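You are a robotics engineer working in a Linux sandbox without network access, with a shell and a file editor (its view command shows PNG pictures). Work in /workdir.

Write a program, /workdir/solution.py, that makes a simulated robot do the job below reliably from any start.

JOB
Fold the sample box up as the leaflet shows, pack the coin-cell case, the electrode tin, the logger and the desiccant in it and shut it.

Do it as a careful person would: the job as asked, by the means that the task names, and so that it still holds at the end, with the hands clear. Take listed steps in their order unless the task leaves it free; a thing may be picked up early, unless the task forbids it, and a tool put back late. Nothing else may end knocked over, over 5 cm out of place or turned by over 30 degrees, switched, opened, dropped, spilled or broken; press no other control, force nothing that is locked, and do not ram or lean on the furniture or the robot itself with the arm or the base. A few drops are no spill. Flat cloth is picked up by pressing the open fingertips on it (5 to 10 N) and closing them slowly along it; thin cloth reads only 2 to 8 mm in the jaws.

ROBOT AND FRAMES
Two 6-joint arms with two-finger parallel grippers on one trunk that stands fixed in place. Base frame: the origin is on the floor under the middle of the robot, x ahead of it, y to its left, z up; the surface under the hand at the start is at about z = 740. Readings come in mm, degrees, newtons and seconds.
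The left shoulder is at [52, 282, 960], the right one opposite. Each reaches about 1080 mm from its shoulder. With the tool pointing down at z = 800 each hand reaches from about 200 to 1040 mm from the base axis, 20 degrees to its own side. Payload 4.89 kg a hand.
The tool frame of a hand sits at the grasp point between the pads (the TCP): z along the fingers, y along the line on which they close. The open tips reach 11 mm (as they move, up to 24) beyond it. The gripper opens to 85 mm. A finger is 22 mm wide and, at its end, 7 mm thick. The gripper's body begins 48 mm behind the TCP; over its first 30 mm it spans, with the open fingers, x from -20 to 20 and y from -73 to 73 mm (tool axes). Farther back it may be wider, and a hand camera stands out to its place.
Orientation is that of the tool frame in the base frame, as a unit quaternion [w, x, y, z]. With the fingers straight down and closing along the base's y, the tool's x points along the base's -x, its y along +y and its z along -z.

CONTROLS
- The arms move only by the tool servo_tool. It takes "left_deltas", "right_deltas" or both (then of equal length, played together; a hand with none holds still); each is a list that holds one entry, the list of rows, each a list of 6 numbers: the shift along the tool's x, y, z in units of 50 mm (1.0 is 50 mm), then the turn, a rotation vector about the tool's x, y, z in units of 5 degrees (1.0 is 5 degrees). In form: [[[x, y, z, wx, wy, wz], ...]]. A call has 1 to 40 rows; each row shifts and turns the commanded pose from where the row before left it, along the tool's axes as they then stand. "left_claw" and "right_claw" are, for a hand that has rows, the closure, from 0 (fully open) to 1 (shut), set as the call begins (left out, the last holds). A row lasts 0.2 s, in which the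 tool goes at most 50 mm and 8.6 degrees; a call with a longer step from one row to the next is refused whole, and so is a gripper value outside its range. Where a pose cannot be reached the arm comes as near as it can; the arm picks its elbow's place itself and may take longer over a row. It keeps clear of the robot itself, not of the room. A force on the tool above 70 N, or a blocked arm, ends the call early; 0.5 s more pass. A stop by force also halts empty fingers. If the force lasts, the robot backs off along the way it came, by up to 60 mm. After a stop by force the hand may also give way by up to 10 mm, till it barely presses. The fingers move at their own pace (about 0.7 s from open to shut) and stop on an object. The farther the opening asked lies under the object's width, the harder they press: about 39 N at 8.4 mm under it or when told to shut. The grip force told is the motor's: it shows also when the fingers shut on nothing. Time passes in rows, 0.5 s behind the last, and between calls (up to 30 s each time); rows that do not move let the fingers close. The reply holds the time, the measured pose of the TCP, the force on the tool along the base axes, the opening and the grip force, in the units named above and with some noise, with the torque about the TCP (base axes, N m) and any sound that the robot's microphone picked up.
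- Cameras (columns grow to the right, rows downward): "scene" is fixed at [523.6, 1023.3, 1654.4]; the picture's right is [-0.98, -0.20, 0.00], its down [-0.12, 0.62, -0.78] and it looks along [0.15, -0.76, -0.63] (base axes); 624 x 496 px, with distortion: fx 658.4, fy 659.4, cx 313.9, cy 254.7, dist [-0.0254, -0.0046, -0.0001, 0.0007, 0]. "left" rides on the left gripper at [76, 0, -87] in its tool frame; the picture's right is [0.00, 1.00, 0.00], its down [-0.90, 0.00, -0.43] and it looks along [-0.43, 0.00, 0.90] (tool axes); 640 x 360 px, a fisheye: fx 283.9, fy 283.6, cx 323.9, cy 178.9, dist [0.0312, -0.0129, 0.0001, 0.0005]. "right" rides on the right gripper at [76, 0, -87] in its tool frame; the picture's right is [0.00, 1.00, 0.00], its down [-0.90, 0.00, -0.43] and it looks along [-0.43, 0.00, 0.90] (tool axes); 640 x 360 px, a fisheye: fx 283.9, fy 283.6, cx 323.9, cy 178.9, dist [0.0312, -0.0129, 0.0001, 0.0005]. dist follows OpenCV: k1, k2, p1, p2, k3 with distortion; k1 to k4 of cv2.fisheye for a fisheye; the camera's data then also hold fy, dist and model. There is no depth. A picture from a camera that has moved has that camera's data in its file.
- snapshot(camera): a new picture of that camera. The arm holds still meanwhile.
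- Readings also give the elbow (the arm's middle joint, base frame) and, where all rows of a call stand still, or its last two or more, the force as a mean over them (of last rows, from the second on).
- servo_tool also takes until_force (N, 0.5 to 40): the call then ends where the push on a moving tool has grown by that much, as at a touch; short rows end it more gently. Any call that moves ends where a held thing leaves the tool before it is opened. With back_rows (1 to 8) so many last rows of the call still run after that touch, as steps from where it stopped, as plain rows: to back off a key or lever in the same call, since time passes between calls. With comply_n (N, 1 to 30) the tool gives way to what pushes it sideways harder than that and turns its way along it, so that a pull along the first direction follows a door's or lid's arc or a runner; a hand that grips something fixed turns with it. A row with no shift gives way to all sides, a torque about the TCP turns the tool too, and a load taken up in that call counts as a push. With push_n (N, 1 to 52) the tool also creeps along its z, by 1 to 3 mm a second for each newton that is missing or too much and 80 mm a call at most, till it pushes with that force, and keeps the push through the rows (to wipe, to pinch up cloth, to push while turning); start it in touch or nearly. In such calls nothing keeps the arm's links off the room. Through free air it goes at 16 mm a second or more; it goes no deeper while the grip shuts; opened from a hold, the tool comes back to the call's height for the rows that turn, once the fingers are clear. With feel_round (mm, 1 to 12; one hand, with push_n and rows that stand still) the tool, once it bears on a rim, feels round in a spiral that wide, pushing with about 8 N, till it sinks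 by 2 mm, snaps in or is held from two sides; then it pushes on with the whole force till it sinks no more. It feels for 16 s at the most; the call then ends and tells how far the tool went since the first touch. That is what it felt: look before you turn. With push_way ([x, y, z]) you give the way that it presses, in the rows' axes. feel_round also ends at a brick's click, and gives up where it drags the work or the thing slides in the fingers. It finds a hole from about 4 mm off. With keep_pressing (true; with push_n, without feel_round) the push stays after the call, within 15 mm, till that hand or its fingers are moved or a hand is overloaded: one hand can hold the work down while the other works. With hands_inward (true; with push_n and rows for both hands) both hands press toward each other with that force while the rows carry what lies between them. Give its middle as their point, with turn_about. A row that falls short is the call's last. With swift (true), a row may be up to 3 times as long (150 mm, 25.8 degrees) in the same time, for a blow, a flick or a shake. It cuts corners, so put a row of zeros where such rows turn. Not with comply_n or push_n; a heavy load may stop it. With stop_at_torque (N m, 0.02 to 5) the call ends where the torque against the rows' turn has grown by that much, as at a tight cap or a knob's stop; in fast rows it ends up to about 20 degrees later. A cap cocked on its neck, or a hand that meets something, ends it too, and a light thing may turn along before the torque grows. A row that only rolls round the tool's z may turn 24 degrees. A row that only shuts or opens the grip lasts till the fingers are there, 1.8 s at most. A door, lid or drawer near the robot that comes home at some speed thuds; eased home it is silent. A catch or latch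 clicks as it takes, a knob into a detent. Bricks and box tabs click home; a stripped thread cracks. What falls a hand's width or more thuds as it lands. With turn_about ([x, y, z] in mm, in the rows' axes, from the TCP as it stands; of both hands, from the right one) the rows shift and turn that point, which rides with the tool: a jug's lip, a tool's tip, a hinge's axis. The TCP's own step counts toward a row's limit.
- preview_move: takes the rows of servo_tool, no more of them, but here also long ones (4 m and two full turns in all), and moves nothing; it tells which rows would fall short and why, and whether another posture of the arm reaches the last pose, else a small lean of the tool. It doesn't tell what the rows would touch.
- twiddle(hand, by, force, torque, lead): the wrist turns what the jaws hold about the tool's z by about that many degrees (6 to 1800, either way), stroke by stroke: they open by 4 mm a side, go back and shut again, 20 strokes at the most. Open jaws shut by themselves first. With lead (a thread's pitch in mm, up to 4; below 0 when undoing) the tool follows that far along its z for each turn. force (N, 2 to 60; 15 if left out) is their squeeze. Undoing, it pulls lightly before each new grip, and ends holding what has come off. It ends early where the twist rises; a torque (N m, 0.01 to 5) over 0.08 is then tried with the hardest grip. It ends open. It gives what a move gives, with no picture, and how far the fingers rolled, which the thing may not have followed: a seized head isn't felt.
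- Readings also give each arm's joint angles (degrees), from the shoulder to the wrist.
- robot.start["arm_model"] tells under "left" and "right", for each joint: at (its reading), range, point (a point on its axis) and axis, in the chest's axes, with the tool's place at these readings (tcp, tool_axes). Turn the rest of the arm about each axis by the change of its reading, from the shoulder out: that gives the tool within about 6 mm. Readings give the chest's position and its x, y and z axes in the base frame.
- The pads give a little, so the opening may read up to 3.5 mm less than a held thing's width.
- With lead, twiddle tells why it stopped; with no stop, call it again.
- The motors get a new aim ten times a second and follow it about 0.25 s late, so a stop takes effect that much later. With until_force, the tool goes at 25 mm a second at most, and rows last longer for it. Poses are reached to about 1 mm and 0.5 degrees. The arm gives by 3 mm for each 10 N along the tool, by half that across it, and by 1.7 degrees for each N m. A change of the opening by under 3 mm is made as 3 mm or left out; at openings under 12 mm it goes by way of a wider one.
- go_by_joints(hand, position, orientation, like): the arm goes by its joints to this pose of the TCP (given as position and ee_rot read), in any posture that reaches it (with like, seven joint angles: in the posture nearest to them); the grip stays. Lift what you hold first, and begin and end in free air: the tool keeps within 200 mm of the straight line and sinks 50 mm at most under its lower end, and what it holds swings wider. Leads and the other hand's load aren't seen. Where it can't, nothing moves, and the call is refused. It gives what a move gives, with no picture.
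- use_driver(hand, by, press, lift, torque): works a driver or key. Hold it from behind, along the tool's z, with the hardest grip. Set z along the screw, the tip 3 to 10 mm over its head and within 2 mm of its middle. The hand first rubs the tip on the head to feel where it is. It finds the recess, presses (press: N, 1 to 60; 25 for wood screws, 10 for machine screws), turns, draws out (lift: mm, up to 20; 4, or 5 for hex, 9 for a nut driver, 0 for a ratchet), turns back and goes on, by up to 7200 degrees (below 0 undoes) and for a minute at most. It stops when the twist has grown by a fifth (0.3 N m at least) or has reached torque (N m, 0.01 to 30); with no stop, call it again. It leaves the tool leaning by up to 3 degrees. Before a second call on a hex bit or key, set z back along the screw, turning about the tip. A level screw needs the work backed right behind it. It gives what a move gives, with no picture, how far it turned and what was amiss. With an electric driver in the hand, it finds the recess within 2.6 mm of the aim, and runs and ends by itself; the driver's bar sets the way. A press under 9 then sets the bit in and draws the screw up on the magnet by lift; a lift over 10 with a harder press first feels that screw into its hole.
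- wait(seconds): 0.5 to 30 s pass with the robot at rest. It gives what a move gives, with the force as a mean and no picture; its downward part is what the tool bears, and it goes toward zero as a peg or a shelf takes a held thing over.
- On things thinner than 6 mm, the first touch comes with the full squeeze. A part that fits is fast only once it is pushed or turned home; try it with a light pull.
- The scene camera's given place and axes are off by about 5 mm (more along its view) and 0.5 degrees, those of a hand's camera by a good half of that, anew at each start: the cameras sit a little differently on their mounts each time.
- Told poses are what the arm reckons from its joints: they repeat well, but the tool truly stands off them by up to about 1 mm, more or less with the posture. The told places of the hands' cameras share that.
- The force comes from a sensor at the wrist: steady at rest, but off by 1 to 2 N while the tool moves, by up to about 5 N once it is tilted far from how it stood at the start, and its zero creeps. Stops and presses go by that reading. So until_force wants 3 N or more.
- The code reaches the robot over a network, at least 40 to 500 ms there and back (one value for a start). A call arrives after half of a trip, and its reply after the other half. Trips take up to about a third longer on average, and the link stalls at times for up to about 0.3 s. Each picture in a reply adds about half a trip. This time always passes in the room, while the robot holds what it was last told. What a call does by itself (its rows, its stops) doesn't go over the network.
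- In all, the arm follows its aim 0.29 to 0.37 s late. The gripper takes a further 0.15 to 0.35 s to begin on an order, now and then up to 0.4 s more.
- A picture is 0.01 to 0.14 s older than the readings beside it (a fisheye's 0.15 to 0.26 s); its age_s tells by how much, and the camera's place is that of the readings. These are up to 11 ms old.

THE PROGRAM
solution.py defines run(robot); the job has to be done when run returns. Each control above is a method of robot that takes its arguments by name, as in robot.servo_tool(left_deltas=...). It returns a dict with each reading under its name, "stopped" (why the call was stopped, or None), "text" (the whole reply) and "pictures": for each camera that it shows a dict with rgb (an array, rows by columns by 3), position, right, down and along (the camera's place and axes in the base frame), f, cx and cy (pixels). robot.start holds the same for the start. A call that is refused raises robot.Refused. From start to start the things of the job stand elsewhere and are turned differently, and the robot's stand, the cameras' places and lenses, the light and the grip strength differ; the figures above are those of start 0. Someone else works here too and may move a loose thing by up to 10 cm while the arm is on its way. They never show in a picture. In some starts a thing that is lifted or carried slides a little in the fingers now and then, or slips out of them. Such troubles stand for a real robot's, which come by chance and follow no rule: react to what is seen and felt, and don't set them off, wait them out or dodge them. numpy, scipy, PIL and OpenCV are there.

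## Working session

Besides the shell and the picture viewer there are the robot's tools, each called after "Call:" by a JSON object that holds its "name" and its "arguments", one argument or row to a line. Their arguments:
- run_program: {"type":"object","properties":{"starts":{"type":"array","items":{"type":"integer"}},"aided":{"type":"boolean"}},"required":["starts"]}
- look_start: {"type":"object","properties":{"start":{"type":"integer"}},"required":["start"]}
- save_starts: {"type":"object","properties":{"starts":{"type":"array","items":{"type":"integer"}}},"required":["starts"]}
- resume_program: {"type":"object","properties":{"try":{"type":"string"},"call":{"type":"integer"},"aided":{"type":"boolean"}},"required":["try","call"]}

Start 0 reads:
time: 0.0
left_position: [578.6, 256.9, 1028.5]
left_ee_rot: [0.0, -0.001, 1.0, -0.001]
left_contact_force: [0.0, 0.0, 0.0]
left_torque: [0.0, 0.0, 0.0]
left_finger_gap: 85.3
left_grip_force: 0.0
left_joint angles: [3.2, 6.9, 0.0, 99.6, 106.5, 89.9, 3.2]
left_elbow: [110.0, 409.9, 1382.1]
right_position: [608.5, -311.8, 1000.9]
right_ee_rot: [0.0, 0.0, 1.0, 0.0]
right_contact_force: [0.0, 0.0, 0.0]
right_torque: [0.0, 0.0, 0.0]
right_finger_gap: 85.3
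right_grip_force: 0.1
right_joint angles: [-2.7, 10.1, 0.0, 100.1, 110.2, 90.0, -2.7]
right_elbow: [134.9, -416.8, 1378.0]
chest position: [0.1, 0.1, 960.1]
chest axes: [[1.0, 0.0004, 0.0], [-0.0004, 1.0, 0.0], [0.0, 0.0, 1.0]]
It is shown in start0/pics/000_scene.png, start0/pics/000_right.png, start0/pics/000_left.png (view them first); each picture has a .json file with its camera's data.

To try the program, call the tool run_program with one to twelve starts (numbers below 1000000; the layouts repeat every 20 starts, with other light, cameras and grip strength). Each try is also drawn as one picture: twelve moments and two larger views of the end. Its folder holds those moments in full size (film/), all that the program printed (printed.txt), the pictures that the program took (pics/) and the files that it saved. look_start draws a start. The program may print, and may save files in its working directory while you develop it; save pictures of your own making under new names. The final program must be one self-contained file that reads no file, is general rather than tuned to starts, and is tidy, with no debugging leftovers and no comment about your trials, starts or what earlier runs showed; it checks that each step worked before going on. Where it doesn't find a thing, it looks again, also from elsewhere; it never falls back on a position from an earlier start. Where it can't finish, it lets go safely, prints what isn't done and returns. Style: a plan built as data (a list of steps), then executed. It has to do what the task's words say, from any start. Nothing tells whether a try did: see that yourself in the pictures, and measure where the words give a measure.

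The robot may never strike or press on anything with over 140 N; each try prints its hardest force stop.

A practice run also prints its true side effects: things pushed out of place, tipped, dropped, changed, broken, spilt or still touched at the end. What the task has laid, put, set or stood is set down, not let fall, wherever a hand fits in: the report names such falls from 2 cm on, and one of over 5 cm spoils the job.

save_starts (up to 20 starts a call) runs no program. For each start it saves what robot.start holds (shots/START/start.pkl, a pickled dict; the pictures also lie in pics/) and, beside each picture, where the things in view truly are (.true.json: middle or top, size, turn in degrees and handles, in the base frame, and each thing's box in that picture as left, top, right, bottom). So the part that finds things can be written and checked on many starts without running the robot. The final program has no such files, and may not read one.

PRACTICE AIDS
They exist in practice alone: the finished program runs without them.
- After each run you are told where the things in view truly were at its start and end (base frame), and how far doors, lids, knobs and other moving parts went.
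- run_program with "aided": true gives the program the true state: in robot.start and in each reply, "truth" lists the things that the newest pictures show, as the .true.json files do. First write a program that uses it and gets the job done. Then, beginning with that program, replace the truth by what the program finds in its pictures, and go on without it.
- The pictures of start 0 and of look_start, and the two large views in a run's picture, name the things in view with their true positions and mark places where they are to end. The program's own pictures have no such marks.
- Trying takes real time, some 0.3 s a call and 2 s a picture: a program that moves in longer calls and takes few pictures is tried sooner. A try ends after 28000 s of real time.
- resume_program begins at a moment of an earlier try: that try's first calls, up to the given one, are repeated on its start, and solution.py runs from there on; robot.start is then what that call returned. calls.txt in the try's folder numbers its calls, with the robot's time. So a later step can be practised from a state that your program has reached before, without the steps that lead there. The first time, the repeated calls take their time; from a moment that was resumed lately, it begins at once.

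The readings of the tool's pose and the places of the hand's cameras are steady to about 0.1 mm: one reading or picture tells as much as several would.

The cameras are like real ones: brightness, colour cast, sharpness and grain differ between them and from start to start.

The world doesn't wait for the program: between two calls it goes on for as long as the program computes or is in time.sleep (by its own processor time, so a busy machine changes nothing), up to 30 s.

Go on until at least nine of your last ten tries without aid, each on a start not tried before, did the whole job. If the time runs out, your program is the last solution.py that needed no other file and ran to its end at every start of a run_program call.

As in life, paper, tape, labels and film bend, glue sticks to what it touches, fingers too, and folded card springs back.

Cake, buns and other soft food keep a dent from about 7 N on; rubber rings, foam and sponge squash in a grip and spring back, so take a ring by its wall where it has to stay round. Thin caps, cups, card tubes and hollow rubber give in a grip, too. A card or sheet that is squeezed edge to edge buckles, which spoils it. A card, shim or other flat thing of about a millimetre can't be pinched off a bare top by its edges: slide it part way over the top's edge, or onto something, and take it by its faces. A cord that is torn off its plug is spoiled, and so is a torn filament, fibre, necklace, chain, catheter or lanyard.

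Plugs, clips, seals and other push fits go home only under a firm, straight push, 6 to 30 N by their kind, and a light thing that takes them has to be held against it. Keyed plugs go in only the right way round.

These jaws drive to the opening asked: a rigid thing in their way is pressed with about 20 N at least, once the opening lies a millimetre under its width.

```bash
cd /workdir; ls -laR . | head -50; cat start0/pics/*.json
```

```text
.:
total 16
drwxr-xr-x  4 agent agent 4096 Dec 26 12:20 .
drwxr-xr-x 22 root  root  4096 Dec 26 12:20 ..
drwxr-xr-x  2 agent agent 4096 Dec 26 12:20 pics
drwxr-xr-x  3 agent agent 4096 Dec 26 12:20 start0

./pics:
total 8
drwxr-xr-x 2 agent agent 4096 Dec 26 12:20 .
drwxr-xr-x 4 agent agent 4096 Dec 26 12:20 ..

./start0:
total 12
drwxr-xr-x 3 agent agent 4096 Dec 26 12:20 .
drwxr-xr-x 4 agent agent 4096 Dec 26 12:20 ..
drwxr-xr-x 2 agent agent 4096 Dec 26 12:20 pics

./start0/pics:
total 1008
drwxr-xr-x 2 agent agent   4096 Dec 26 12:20 .
drwxr-xr-x 3 agent agent   4096 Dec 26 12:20 ..
-rw-r--r-- 1 agent agent    266 Jan  1  1970 000_left.json
-rw-r--r-- 1 agent agent 303985 Jan  1  1970 000_left.png
-rw-r--r-- 1 agent agent    268 Jan  1  1970 000_right.json
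-rw-r--r-- 1 agent agent 319973 Jan  1  1970 000_right.png
-rw-r--r-- 1 agent agent    278 Jan  1  1970 000_scene.json
-rw-r--r-- 1 agent agent 377939 Jan  1  1970 000_scene.png
{"position": [501.3, 257.2, 1115.4], "right": [-0.0011, 1.0, 0.0], "down": [0.9028, 0.0009, 0.4301], "along": [0.4301, 0.0005, -0.9028], "f": 283.9, "cx": 323.9, "cy": 178.9, "fy": 283.6, "dist": [0.0312, -0.0129, 0.0001, 0.0005], "model": "fisheye", "age_s": 0.184}{"position": [531.4, -311.9, 1087.9], "right": [0.0004, 1.0, 0.001], "down": [0.9028, -0.0007, 0.4301], "along": [0.4301, 0.0007, -0.9028], "f": 283.9, "cx": 323.9, "cy": 178.9, "fy": 283.6, "dist": [0.0312, -0.0129, 0.0001, 0.0005], "model": "fisheye", "age_s": 0.19}{"position": [523.6, 1023.3, 1654.4], "right": [-0.9802, -0.1979, 0.0], "down": [-0.1249, 0.6186, -0.7757], "along": [0.1535, -0.7604, -0.6311], "f": 658.4, "cx": 313.9, "cy": 254.7, "fy": 659.4, "dist": [-0.0254, -0.0046, -0.0001, 0.0007, 0], "model": "radial", "age_s": 0.086}
```

View /workdir/start0/pics/000_scene.png

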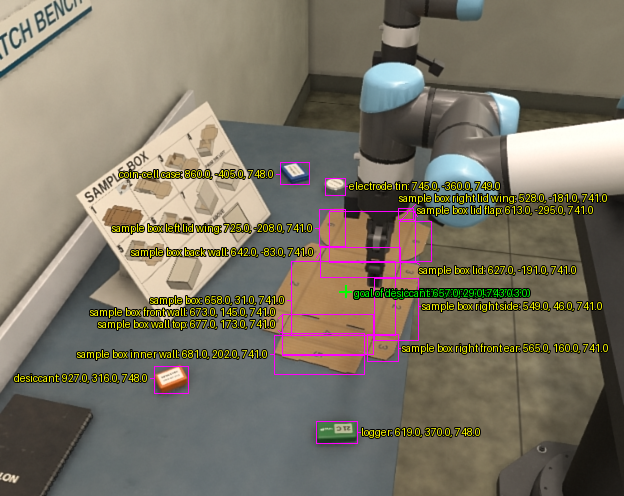

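View /workdir/start0/pics/000_right.png

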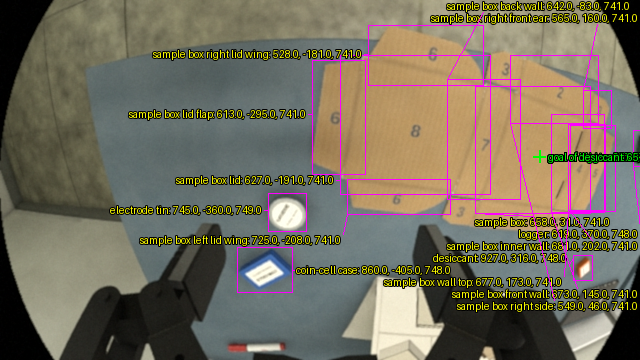

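View /workdir/start0/pics/000_left.png

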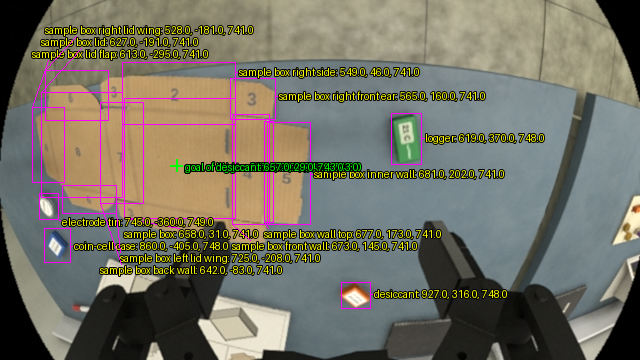

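Call:
{"name": "save_starts", "arguments": {
  "starts": [0,1,2,3,4,5,6,7,8,9,10,11,12,13,14,15,16,17,18,19]
}}

```text
shots/0: start.pkl, pics/000_scene.true.json, pics/000_right.true.json, pics/000_left.true.json
shots/1: start.pkl, pics/000_scene.true.json, pics/000_right.true.json, pics/000_left.true.json
shots/2: start.pkl, pics/000_scene.true.json, pics/000_right.true.json, pics/000_left.true.json
shots/3: start.pkl, pics/000_scene.true.json, pics/000_right.true.json, pics/000_left.true.json
shots/4: start.pkl, pics/000_scene.true.json, pics/000_right.true.json, pics/000_left.true.json
shots/5: start.pkl, pics/000_scene.true.json, pics/000_right.true.json, pics/000_left.true.json
shots/6: start.pkl, pics/000_scene.true.json, pics/000_right.true.json, pics/000_left.true.json
shots/7: start.pkl, pics/000_scene.true.json, pics/000_right.true.json, pics/000_left.true.json
shots/8: start.pkl, pics/000_scene.true.json, pics/000_right.true.json, pics/000_left.true.json
shots/9: start.pkl, pics/000_scene.true.json, pics/000_right.true.json, pics/000_left.true.json
shots/10: start.pkl, pics/000_scene.true.json, pics/000_right.true.json, pics/000_left.true.json
shots/11: start.pkl, pics/000_scene.true.json, pics/000_right.true.json, pics/000_left.true.json
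shots/12: start.pkl, pics/000_scene.true.json, pics/000_right.true.json, pics/000_left.true.json
shots/13: start.pkl, pics/000_scene.true.json, pics/000_right.true.json, pics/000_left.true.json
shots/14: start.pkl, pics/000_scene.true.json, pics/000_right.true.json, pics/000_left.true.json
shots/15: start.pkl, pics/000_scene.true.json, pics/000_right.true.json, pics/000_left.true.json
shots/16: start.pkl, pics/000_scene.true.json, pics/000_right.true.json, pics/000_left.true.json
shots/17: start.pkl, pics/000_scene.true.json, pics/000_right.true.json, pics/000_left.true.json
shots/18: start.pkl, pics/000_scene.true.json, pics/000_right.true.json, pics/000_left.true.json
shots/19: start.pkl, pics/000_scene.true.json, pics/000_right.true.json, pics/000_left.true.json
```

```bash
cd /workdir; nproc; free -g; python3 -V; pip list 2>/dev/null | head -50
```

```text
2
               total        used        free      shared  buff/cache   available
Mem:               3           0           3           0           0           3
Swap:              0           0           0
Python 3.13.15
```

```bash
cd /workdir; ls -R shots/0; cat shots/0/pics/000_scene.true.json; echo; cat shots/0/pics/000_left.true.json | head -c 6000; echo; python3 -c "
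import pickle
d=pickle.load(open('shots/0/start.pkl','rb'))
for k,v in d.items():
    if k=='pictures':
        for c,p in v.items(): print(c,{a:(b if a!='rgb' else b.shape) for a,b in p.items()})
    else: print(k,':',v)
"; python3 -c "import numpy, scipy, cv2, PIL; print(numpy.__version__, scipy.__version__, cv2.__version__, PIL.__version__)"; python3 -c "import matplotlib" ; python3 -c "import mujoco"
```

```text
shots/0:
pics
start.pkl

shots/0/pics:
000_left.json
000_left.png
000_left.true.json
000_right.json
000_right.png
000_right.true.json
000_scene.json
000_scene.png
000_scene.true.json
{"time_s": 0.0, "things": [{"name": "sample box", "centre": [658.0, 31.0, 741.0], "size": [168.0, 178.0, 3.0], "yaw": 172.0, "tilt": 0, "foot_top_z": [740.0, 743.0], "box": [291, 261, 395, 335]}, {"name": "coin-cell case", "centre": [860.0, -405.0, 748.0], "size": [75.0, 51.0, 17.0], "yaw": -54.0, "tilt": 0, "foot_top_z": [740.0, 757.0], "box": [280, 162, 309, 184]}, {"name": "sample box inside", "top": [657.0, 29.0, 743.0], "size": [141.0, 141.0], "yaw": 172.0}, {"name": "electrode tin", "centre": [745.0, -360.0, 749.0], "size": [53.0, 53.0, 18.0], "yaw": 150.0, "tilt": 0, "foot_top_z": [740.0, 758.0], "box": [325, 178, 345, 195]}, {"name": "logger", "centre": [619.0, 370.0, 748.0], "size": [66.0, 34.0, 16.0], "yaw": 14.0, "tilt": 0, "foot_top_z": [740.0, 756.0], "box": [316, 421, 357, 443]}, {"name": "desiccant", "centre": [927.0, 316.0, 748.0], "size": [50.0, 36.0, 17.0], "yaw": -140.0, "tilt": 0, "foot_top_z": [740.0, 757.0], "box": [154, 366, 188, 393]}, {"name": "sample box lid flap", "centre": [613.0, -295.0, 741.0], "handles": [[611.0, -309.0, 741.0]], "moves": "turns", "axis": [-0.99, 0.14, 0.0], "pivot": [615.0, -274.0, 741.0], "now": 0.0, "shut_open": [90.0, 0.0], "box":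 [398, 208, 413, 219]}, {"name": "sample box lid", "centre": [627.0, -191.0, 741.0], "moves": "turns", "axis": [-0.99, 0.14, 0.0], "pivot": [638.0, -108.0, 741.0], "now": 0.0, "shut_open": [90.0, 0.0], "box": [329, 211, 415, 262]}, {"name": "sample box right lid wing", "centre": [528.0, -181.0, 741.0], "handles": [[511.0, -190.0, 741.0]], "moves": "turns", "axis": [0.14, 0.99, 0.0], "pivot": [548.0, -180.0, 741.0], "now": 0.0, "shut_open": [90.0, 0.0], "box": [399, 221, 431, 261]}, {"name": "sample box left lid wing", "centre": [725.0, -208.0, 741.0], "handles": [[738.0, -222.0, 741.0]], "moves": "turns", "axis": [-0.14, -0.99, 0.0], "pivot": [706.0, -202.0, 741.0], "now": 0.0, "shut_open": [90.0, 0.0], "box": [319, 209, 345, 246]}, {"name": "sample box right front ear", "centre": [565.0, 160.0, 741.0], "handles": [[572.0, 182.0, 741.0]], "moves": "turns", "axis": [0.99, -0.14, 0.0], "pivot": [560.0, 131.0, 741.0], "now": -0.0, "shut_open": [90.0, 0.0], "box": [367, 334, 398, 361]}, {"name": "sample box inner wall", "centre": [681.0, 202.0, 741.0], "handles": [[684.0, 218.0, 741.0]], "moves": "turns", "axis": [0.99, -0.14, 0.0], "pivot": [678.0, 177.0, 741.0], "now": -0.0, "shut_open": [90.0, 0.0], "box": [274, 335, 364, 374]}, {"name": "sample box wall top", "centre": [677.0, 173.0, 741.0], "moves": "turns", "axis": [0.99, -0.14, 0.0], "pivot": [677.0, 170.0, 741.0], "now": -0.0, "shut_open": [90.0, 0.0], "box": [282, 333, 364, 355]}, {"name": "sample box front wall", "centre": [673.0, 145.0, 741.0], "moves": "turns", "axis": [0.99, -0.14, 0.0], "pivot": [670.0, 119.0, 741.0], "now": -0.0, "shut_open": [90.0, 0.0], "box": [282, 314, 373, 354]}, {"name": "sample box back wall", "centre": [642.0, -83.0, 741.0], "moves": "turns", "axis": [-0.99, 0.14, 0.0], "pivot": [645.0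, -57.0, 741.0], "now": -0.0, "shut_open": [90.0, 0.0], "box": [320, 247, 400, 277]}, {"name": "sample box right side", "centre": [549.0, 46.0, 741.0], "moves": "turns", "axis": [0.14, 0.99, 0.0], "pivot": [575.0, 43.0, 741.0], "now": 0.0, "shut_open": [90.0, 0.0], "box": [374, 278, 418, 340]}]}
{"time_s": 0.0, "things": [{"name": "sample box", "centre": [658.0, 31.0, 741.0], "size": [168.0, 178.0, 3.0], "yaw": 172.0, "tilt": 0, "foot_top_z": [740.0, 743.0], "box": [124, 98, 235, 218]}, {"name": "coin-cell case", "centre": [860.0, -405.0, 748.0], "size": [75.0, 51.0, 17.0], "yaw": -54.0, "tilt": 0, "foot_top_z": [740.0, 757.0], "box": [44, 228, 70, 262]}, {"name": "sample box inside", "top": [657.0, 29.0, 743.0], "size": [141.0, 141.0], "yaw": 172.0}, {"name": "electrode tin", "centre": [745.0, -360.0, 749.0], "size": [53.0, 53.0, 18.0], "yaw": 150.0, "tilt": 0, "foot_top_z": [740.0, 758.0], "box": [39, 193, 58, 219]}, {"name": "logger", "centre": [619.0, 370.0, 748.0], "size": [66.0, 34.0, 16.0], "yaw": 14.0, "tilt": 0, "foot_top_z": [740.0, 756.0], "box": [391, 113, 421, 164]}, {"name": "desiccant", "centre": [927.0, 316.0, 748.0], "size": [50.0, 36.0, 17.0], "yaw": -140.0, "tilt": 0, "foot_top_z": [740.0, 757.0], "box": [341, 282, 370, 308]}, {"name": "sample box lid flap", "centre": [613.0, -295.0, 741.0], "handles": [[611.0, -309.0, 741.0]], "moves": "turns", "axis": [-0.99, 0.14, 0.0], "pivot": [615.0, -274.0, 741.0], "now": 0.0, "shut_open": [90.0, 0.0], "box": [32, 107, 64, 182]}, {"name": "sample box lid", "centre": [627.0, -191.0, 741.0], "moves": "turns", "axis": [-0.99, 0.14, 0.0], "pivot": [638.0, -108.0, 741.0], "now": 0.0, "shut_open": [90.0, 0.0], "box": [41, 92, 122, 197]}, {"name": "sample box right lid wing", "centre": [528.0, -181.0, 741.0], "handles":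 [[511.0, -190.0, 741.0]], "moves": "turns", "axis": [0.14, 0.99, 0.0], "pivot": [548.0, -180.0, 741.0], "now": 0.0, "shut_open": [90.0, 0.0], "box": [45, 70, 108, 120]}, {"name": "sample box left lid wing", "centre": [725.0, -208.0, 741.0], "handles": [[738.0, -222.0, 741.0]], "moves": "turns", "axis": [-0.14, -0.99, 0.0], "pivot": [706.0, -202.0, 741.0], "now": 0.0, "shut_open": [90.0, 0.0], "box": [62, 185, 116, 213]}, {"name": "sample box right front ear", "centre": [565.0, 160.0, 741.0], "handles": [[572.0, 182.0, 741.0]], "moves": "turns", "axis": [0.99, -0.14, 0.0], "pivot": [560.0, 131.0, 741.0], "now": -0.0, "shut_open": [90.0, 0.0], "box": [230, 78, 275, 119]}, {"name": "sample box inner wall", "centre": [681.0, 202.0, 741.0], "handles": [[684.0, 218.0, 741.0]], "moves": "turns", "axis": [0.99, -0.14, 0.0], "pivot": [678.0, 177.0, 741.0], "now": -0.0, "shut_open": [90.0, 0.0], "box": [267, 122, 310, 224]}, {"name": "sample box wall top", "centre": [677.0, 173.0, 741.0], "moves": "turns", "axis": [0.99, -0.14, 0.0], "pivot": [677.0, 170.0, 741.0], "now": -0.0, "shut_open": [90.0, 0.0], "box": [264, 121, 273, 222]}, {"name": "sample box front wall", "centre": [673.0, 145.0, 741.0], "moves": "turns", "axis": [0.99, -0.14, 0.0], "pivot": [670.0, 119.0, 741.0], "now": -0.0, "shut_open": [90.0, 0.0], "box": [232, 114, 269, 224]}, {"name": "sample box back wall", "centre": [642.0, -83.0, 741.0], "moves": "turns", "axis": [-0.99, 0.14, 0.0], "pivot": [645.0, -57.0, 741.0], "now": -0.0, "shut_open": [90.0, 0.0], "box": [100, 102, 143, 203]}, {"name": "sample box right side", "centre": [549.0, 46.0, 741.0], "moves": "turns", "axis": [0.14, 0.99, 0.0], "pivot": [575.0, 43.0, 741.0], "now": 0.0, "shut_open": [90.0, 0.0], "box": [122, 62, 235, 124]}]}
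stopped : None
text : time: 0.0
left_position: [578.6, 256.9, 1028.5]
left_ee_rot: [0.0, -0.001, 1.0, -0.001]
left_contact_force: [0.0, 0.0, 0.0]
left_torque: [0.0, 0.0, 0.0]
left_finger_gap: 85.3
left_grip_force: 0.0
left_joint angles: [3.2, 6.9, 0.0, 99.6, 106.5, 89.9, 3.2]
left_elbow: [110.0, 409.9, 1382.1]
right_position: [608.5, -311.8, 1000.9]
right_ee_rot: [0.0, 0.0, 1.0, 0.0]
right_contact_force: [0.0, 0.0, 0.0]
right_torque: [0.0, 0.0, 0.0]
right_finger_gap: 85.3
right_grip_force: 0.1
right_joint angles: [-2.7, 10.1, 0.0, 100.1, 110.2, 90.0, -2.7]
right_elbow: [134.9, -416.8, 1378.0]
chest position: [0.1, 0.1, 960.1]
chest axes: [[1.0, 0.0004, 0.0], [-0.0004, 1.0, 0.0], [0.0, 0.0, 1.0]]
time : 0.0
left_position : [578.6, 256.9, 1028.5]
left_ee_rot : [0.0, -0.001, 1.0, -0.001]
left_contact_force : [0.0, 0.0, 0.0]
left_torque : [0.0, 0.0, 0.0]
left_finger_gap : 85.3
left_grip_force : 0.0
left_joint angles : [3.2, 6.9, 0.0, 99.6, 106.5, 89.9, 3.2]
left_elbow : [110.0, 409.9, 1382.1]
right_position : [608.5, -311.8, 1000.9]
right_ee_rot : [0.0, 0.0, 1.0, 0.0]
right_contact_force : [0.0, 0.0, 0.0]
right_torque : [0.0, 0.0, 0.0]
right_finger_gap : 85.3
right_grip_force : 0.1
right_joint angles : [-2.7, 10.1, 0.0, 100.1, 110.2, 90.0, -2.7]
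right_elbow : [134.9, -416.8, 1378.0]
chest position : [0.1, 0.1, 960.1]
chest axes : [[1.0, 0.0004, 0.0], [-0.0004, 1.0, 0.0], [0.0, 0.0, 1.0]]
scene {'position': array([ 523.6, 1023.3, 1654.4]), 'right': array([-0.9802, -0.1979,  0.    ]), 'down': array([-0.1249,  0.6186, -0.7757]), 'along': array([ 0.1535, -0.7604, -0.6311]), 'f': 658.4, 'cx': 313.9, 'cy': 254.7, 'fy': 659.4, 'dist': array([-0.0254, -0.0046, -0.0001,  0.0007,  0.    ]), 'model': 'radial', 'age_s': 0.086, 'rgb': (496, 624, 3)}
right {'position': array([ 531.4, -311.9, 1087.9]), 'right': array([4.e-04, 1.e+00, 1.e-03]), 'down': array([ 9.028e-01, -7.000e-04,  4.301e-01]), 'along': array([ 4.301e-01,  7.000e-04, -9.028e-01]), 'f': 283.9, 'cx': 323.9, 'cy': 178.9, 'fy': 283.6, 'dist': array([ 0.0312, -0.0129,  0.0001,  0.0005]), 'model': 'fisheye', 'age_s': 0.19, 'rgb': (360, 640, 3)}
left {'position': array([ 501.3,  257.2, 1115.4]), 'right': array([-0.0011,  1.    ,  0.    ]), 'down': array([9.028e-01, 9.000e-04, 4.301e-01]), 'along': array([ 4.301e-01,  5.000e-04, -9.028e-01]), 'f': 283.9, 'cx': 323.9, 'cy': 178.9, 'fy': 283.6, 'dist': array([ 0.0312, -0.0129,  0.0001,  0.0005]), 'model': 'fisheye', 'age_s': 0.184, 'rgb': (360, 640, 3)}
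arm_model : {'left': {'at': [3.19, 6.9, 0.0, 99.6, 106.5, 89.95, 3.22], 'range': [[-170.0, 170.0], [-95.0, 112.0], [0.0, 0.0], [2.0, 164.0], [-66.0, 273.0], [-170.0, 170.0], [-175.0, 175.0]], 'point': [[60.0, 420.0, 0.0], [52.3, 282.2, 0.0], [52.3, 282.2, 0.0], [110.6, 410.2, 421.9], [485.9, 389.2, 310.6], [478.8, 262.4, 310.6], [578.6, 256.8, 210.6]], 'axis': [[0.0, 0.0, -1.0], [0.0557, 0.9985, 0.0], [0.0, 0.0, 0.0], [0.0557, 0.9985, 0.0], [-0.0557, -0.9985, 0.0], [0.9985, -0.0557, 0.0], [0.0, 0.0009, 1.0]], 'slides': [False, False, False, False, False, False, False], 'tcp': [578.6, 256.7, 68.5], 'tool_axes': [[-1.0, -0.0005, 0.0], [-0.0005, 1.0, -0.0009], [0.0, -0.0009, -1.0]]}, 'right': {'at': [-2.74, 10.13, 0.0, 100.08, 110.19, 90.02, -2.7], 'range': [[-170.0, 170.0], [-95.0, 112.0], [0.0, 0.0], [2.0, 164.0], [-66.0, 273.0], [-170.0, 170.0], [-175.0, 175.0]], 'point': [[60.0, -420.0, 0.0], [66.6, -282.2, 0.0], [66.6, -282.2, 0.0], [135.0, -416.6, 418.4], [502.5, -434.1, 282.9], [508.5, -307.3, 282.9], [608.4, -312.1, 182.9]], 'axis': [[0.0, 0.0, 1.0], [0.0478, 0.9989, 0.0], [0.0, 0.0, 0.0], [0.0478, 0.9989, 0.0], [-0.0478, -0.9989, 0.0], [-0.9989, 0.0478, 0.0004], [-0.0004, -0.0003, -1.0]], 'slides': [False, False, False, False, False, False, False], 'tcp': [608.3, -312.1, 40.8], 'tool_axes': [[-1.0, 0.0007, 0.0004], [0.0007, 1.0, -0.0003], [-0.0004, -0.0003, -1.0]]}}
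2.3.5 1.16.1 4.12.0 12.3.0Traceback (most recent call last):
  File "<string>", line 1, in <module>
    import matplotlib
ModuleNotFoundError: No module named 'matplotlib'
```

```bash
cd /workdir; python3 -c "
import json
for s in range(20):
    seen={}
    for c in ['scene','left','right']:
        for t in json.load(open(f'shots/{s}/pics/000_{c}.true.json'))['things']:
            seen[t['name']]=t
    print(s,[ (n,seen[n].get('centre',seen[n].get('top')),seen[n].get('size'),seen[n].get('yaw')) for n in seen if 'size' in seen[n]])
"
python3 -c "
from PIL import Image
for k in range(0,20,4):
    W=Image.new('RGB',(1248,992))
    for i in range(4):
        W.paste(Image.open(f'/workdir/shots/{k+i}/pics/000_scene.png').resize((624,496)),((i%2)*624,(i//2)*496))
    W.save(f'/workdir/pics/m{k}.png')
"
```

```text
0 [('sample box', [658.0, 31.0, 741.0], [168.0, 178.0, 3.0], 172.0), ('coin-cell case', [860.0, -405.0, 748.0], [75.0, 51.0, 17.0], -54.0), ('sample box inside', [657.0, 29.0, 743.0], [141.0, 141.0], 172.0), ('electrode tin', [745.0, -360.0, 749.0], [53.0, 53.0, 18.0], 150.0), ('logger', [619.0, 370.0, 748.0], [66.0, 34.0, 16.0], 14.0), ('desiccant', [927.0, 316.0, 748.0], [50.0, 36.0, 17.0], -140.0)]
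1 [('sample box', [483.0, -145.0, 741.0], [168.0, 178.0, 3.0], -10.0), ('coin-cell case', [618.0, -404.0, 748.0], [75.0, 51.0, 17.0], 136.0), ('sample box inside', [483.0, -144.0, 743.0], [141.0, 141.0], -10.0), ('electrode tin', [465.0, -477.0, 749.0], [53.0, 53.0, 18.0], -110.0), ('logger', [663.0, 262.0, 748.0], [66.0, 34.0, 16.0], 87.0), ('desiccant', [617.0, 384.0, 748.0], [50.0, 36.0, 17.0], 125.0), ('leaflet', [840.0, -32.0, 873.0], [420.0, 193.0, 265.0], -77.0)]
2 [('sample box', [685.0, 108.0, 741.0], [168.0, 178.0, 3.0], -25.0), ('coin-cell case', [772.0, -305.0, 748.0], [75.0, 51.0, 17.0], 34.0), ('sample box inside', [685.0, 110.0, 743.0], [141.0, 141.0], -25.0), ('electrode tin', [544.0, -214.0, 749.0], [53.0, 53.0, 18.0], 123.0), ('logger', [576.0, 376.0, 748.0], [66.0, 34.0, 16.0], 26.0), ('desiccant', [536.0, 483.0, 748.0], [50.0, 36.0, 17.0], -28.0)]
3 [('sample box', [604.0, 27.0, 741.0], [168.0, 178.0, 3.0], 179.0), ('coin-cell case', [761.0, -311.0, 748.0], [75.0, 51.0, 17.0], 156.0), ('sample box inside', [604.0, 25.0, 743.0], [141.0, 141.0], 179.0), ('electrode tin', [601.0, -392.0, 749.0], [53.0, 53.0, 18.0], -36.0), ('logger', [653.0, 436.0, 748.0], [66.0, 34.0, 16.0], 94.0), ('desiccant', [824.0, 489.0, 748.0], [50.0, 36.0, 17.0], -36.0)]
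4 [('sample box', [641.0, -41.0, 741.0], [168.0, 178.0, 3.0], 9.0), ('coin-cell case', [770.0, -436.0, 748.0], [75.0, 51.0, 17.0], 49.0), ('sample box inside', [640.0, -39.0, 743.0], [141.0, 141.0], 9.0), ('electrode tin', [626.0, -336.0, 749.0], [53.0, 53.0, 18.0], -100.0), ('logger', [909.0, 290.0, 748.0], [66.0, 34.0, 16.0], -4.0), ('desiccant', [749.0, 380.0, 748.0], [50.0, 36.0, 17.0], 81.0)]
5 [('sample box', [755.0, -60.0, 741.0], [168.0, 178.0, 3.0], -27.0), ('coin-cell case', [825.0, -326.0, 748.0], [75.0, 51.0, 17.0], -63.0), ('sample box inside', [756.0, -59.0, 743.0], [141.0, 141.0], -27.0), ('electrode tin', [848.0, -450.0, 749.0], [53.0, 53.0, 18.0], -56.0), ('logger', [587.0, 303.0, 748.0], [66.0, 34.0, 16.0], 50.0), ('desiccant', [782.0, 329.0, 748.0], [50.0, 36.0, 17.0], -129.0)]
6 [('sample box', [786.0, -39.0, 741.0], [168.0, 178.0, 3.0], 179.0), ('coin-cell case', [819.0, -487.0, 748.0], [75.0, 51.0, 17.0], 124.0), ('sample box inside', [786.0, -41.0, 743.0], [141.0, 141.0], 179.0), ('electrode tin', [672.0, -436.0, 749.0], [53.0, 53.0, 18.0], 119.0), ('logger', [763.0, 380.0, 748.0], [66.0, 34.0, 16.0], -83.0), ('desiccant', [800.0, 241.0, 748.0], [50.0, 36.0, 17.0], -123.0)]
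7 [('sample box', [550.0, 127.0, 741.0], [168.0, 178.0, 3.0], 160.0), ('coin-cell case', [700.0, -232.0, 748.0], [75.0, 51.0, 17.0], 80.0), ('sample box inside', [549.0, 125.0, 743.0], [141.0, 141.0], 160.0), ('electrode tin', [551.0, -364.0, 749.0], [53.0, 53.0, 18.0], -139.0), ('logger', [633.0, 546.0, 748.0], [66.0, 34.0, 16.0], 148.0), ('desiccant', [654.0, 469.0, 748.0], [50.0, 36.0, 17.0], -173.0)]
8 [('sample box', [560.0, -34.0, 741.0], [168.0, 178.0, 3.0], -29.0), ('coin-cell case', [703.0, -384.0, 748.0], [75.0, 51.0, 17.0], -143.0), ('sample box inside', [561.0, -32.0, 743.0], [141.0, 141.0], -29.0), ('electrode tin', [581.0, -486.0, 749.0], [53.0, 53.0, 18.0], -119.0), ('logger', [560.0, 383.0, 748.0], [66.0, 34.0, 16.0], 29.0), ('desiccant', [504.0, 288.0, 748.0], [50.0, 36.0, 17.0], 63.0)]
9 [('sample box', [711.0, -142.0, 741.0], [168.0, 178.0, 3.0], 2.0), ('coin-cell case', [800.0, -454.0, 748.0], [75.0, 51.0, 17.0], -127.0), ('sample box inside', [711.0, -140.0, 743.0], [141.0, 141.0], 2.0), ('electrode tin', [605.0, -406.0, 749.0], [53.0, 53.0, 18.0], -94.0), ('logger', [746.0, 277.0, 748.0], [66.0, 34.0, 16.0], 46.0), ('desiccant', [586.0, 335.0, 748.0], [50.0, 36.0, 17.0], 73.0)]
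10 [('sample box', [585.0, 16.0, 741.0], [168.0, 178.0, 3.0], 45.0), ('coin-cell case', [730.0, -366.0, 748.0], [75.0, 51.0, 17.0], -123.0), ('sample box inside', [584.0, 17.0, 743.0], [141.0, 141.0], 45.0), ('electrode tin', [464.0, -385.0, 749.0], [53.0, 53.0, 18.0], 99.0), ('logger', [859.0, 341.0, 748.0], [66.0, 34.0, 16.0], -36.0), ('desiccant', [615.0, 363.0, 748.0], [50.0, 36.0, 17.0], -148.0)]
11 [('sample box', [655.0, 29.0, 741.0], [168.0, 178.0, 3.0], 30.0), ('coin-cell case', [852.0, -208.0, 748.0], [75.0, 51.0, 17.0], 99.0), ('sample box inside', [654.0, 31.0, 743.0], [141.0, 141.0], 30.0), ('electrode tin', [718.0, -229.0, 749.0], [53.0, 53.0, 18.0], -131.0), ('logger', [786.0, 530.0, 748.0], [66.0, 34.0, 16.0], -12.0), ('desiccant', [815.0, 343.0, 748.0], [50.0, 36.0, 17.0], 111.0)]
12 [('sample box', [535.0, -12.0, 741.0], [168.0, 178.0, 3.0], -1.0), ('coin-cell case', [697.0, -307.0, 748.0], [75.0, 51.0, 17.0], 79.0), ('sample box inside', [535.0, -10.0, 743.0], [141.0, 141.0], -1.0), ('electrode tin', [610.0, -288.0, 749.0], [53.0, 53.0, 18.0], 47.0), ('logger', [853.0, 273.0, 748.0], [66.0, 34.0, 16.0], 90.0), ('desiccant', [751.0, 183.0, 748.0], [50.0, 36.0, 17.0], 65.0)]
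13 [('sample box', [644.0, 6.0, 741.0], [168.0, 178.0, 3.0], 22.0), ('coin-cell case', [662.0, -271.0, 748.0], [75.0, 51.0, 17.0], -76.0), ('sample box inside', [643.0, 7.0, 743.0], [141.0, 141.0], 22.0), ('electrode tin', [584.0, -242.0, 749.0], [53.0, 53.0, 18.0], -93.0), ('logger', [642.0, 444.0, 748.0], [66.0, 34.0, 16.0], 94.0), ('desiccant', [738.0, 236.0, 748.0], [50.0, 36.0, 17.0], 44.0)]
14 [('sample box', [645.0, 81.0, 741.0], [168.0, 178.0, 3.0], 8.0), ('coin-cell case', [613.0, -293.0, 748.0], [75.0, 51.0, 17.0], 7.0), ('sample box inside', [645.0, 83.0, 743.0], [141.0, 141.0], 8.0), ('electrode tin', [810.0, -171.0, 749.0], [53.0, 53.0, 18.0], 140.0), ('logger', [632.0, 491.0, 748.0], [66.0, 34.0, 16.0], -97.0), ('desiccant', [771.0, 404.0, 748.0], [50.0, 36.0, 17.0], 176.0)]
15 [('sample box', [595.0, 40.0, 741.0], [168.0, 178.0, 3.0], -27.0), ('coin-cell case', [706.0, -323.0, 748.0], [75.0, 51.0, 17.0], -58.0), ('sample box inside', [596.0, 41.0, 743.0], [141.0, 141.0], -27.0), ('electrode tin', [553.0, -348.0, 749.0], [53.0, 53.0, 18.0], 120.0), ('logger', [515.0, 314.0, 748.0], [66.0, 34.0, 16.0], 74.0), ('desiccant', [701.0, 421.0, 748.0], [50.0, 36.0, 17.0], -130.0)]
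16 [('sample box', [623.0, 8.0, 741.0], [168.0, 178.0, 3.0], 25.0), ('coin-cell case', [652.0, -409.0, 748.0], [75.0, 51.0, 17.0], -141.0), ('sample box inside', [622.0, 9.0, 743.0], [141.0, 141.0], 25.0), ('electrode tin', [480.0, -306.0, 749.0], [53.0, 53.0, 18.0], 38.0), ('logger', [650.0, 450.0, 748.0], [66.0, 34.0, 16.0], 112.0), ('desiccant', [577.0, 415.0, 748.0], [50.0, 36.0, 17.0], 166.0), ('leaflet', [943.0, 189.0, 873.0], [420.0, 193.0, 265.0], -76.0)]
17 [('sample box', [553.0, 49.0, 741.0], [168.0, 178.0, 3.0], 30.0), ('coin-cell case', [494.0, -249.0, 748.0], [75.0, 51.0, 17.0], 140.0), ('sample box inside', [552.0, 51.0, 743.0], [141.0, 141.0], 30.0), ('electrode tin', [624.0, -412.0, 749.0], [53.0, 53.0, 18.0], -26.0), ('logger', [433.0, 512.0, 748.0], [66.0, 34.0, 16.0], -150.0), ('desiccant', [579.0, 372.0, 748.0], [50.0, 36.0, 17.0], -59.0)]
18 [('sample box', [698.0, -115.0, 741.0], [168.0, 178.0, 3.0], 18.0), ('coin-cell case', [679.0, -512.0, 748.0], [75.0, 51.0, 17.0], 67.0), ('sample box inside', [697.0, -113.0, 743.0], [141.0, 141.0], 18.0), ('electrode tin', [871.0, -390.0, 749.0], [53.0, 53.0, 18.0], 48.0), ('logger', [708.0, 279.0, 748.0], [66.0, 34.0, 16.0], 7.0), ('desiccant', [544.0, 374.0, 748.0], [50.0, 36.0, 17.0], -30.0)]
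19 [('sample box', [800.0, 36.0, 741.0], [168.0, 178.0, 3.0], -12.0), ('coin-cell case', [735.0, -304.0, 748.0], [75.0, 51.0, 17.0], -158.0), ('sample box inside', [801.0, 38.0, 743.0], [141.0, 141.0], -12.0), ('electrode tin', [818.0, -411.0, 749.0], [53.0, 53.0, 18.0], -40.0), ('logger', [877.0, 435.0, 748.0], [66.0, 34.0, 16.0], 88.0), ('desiccant', [701.0, 395.0, 748.0], [50.0, 36.0, 17.0], -140.0)]
```

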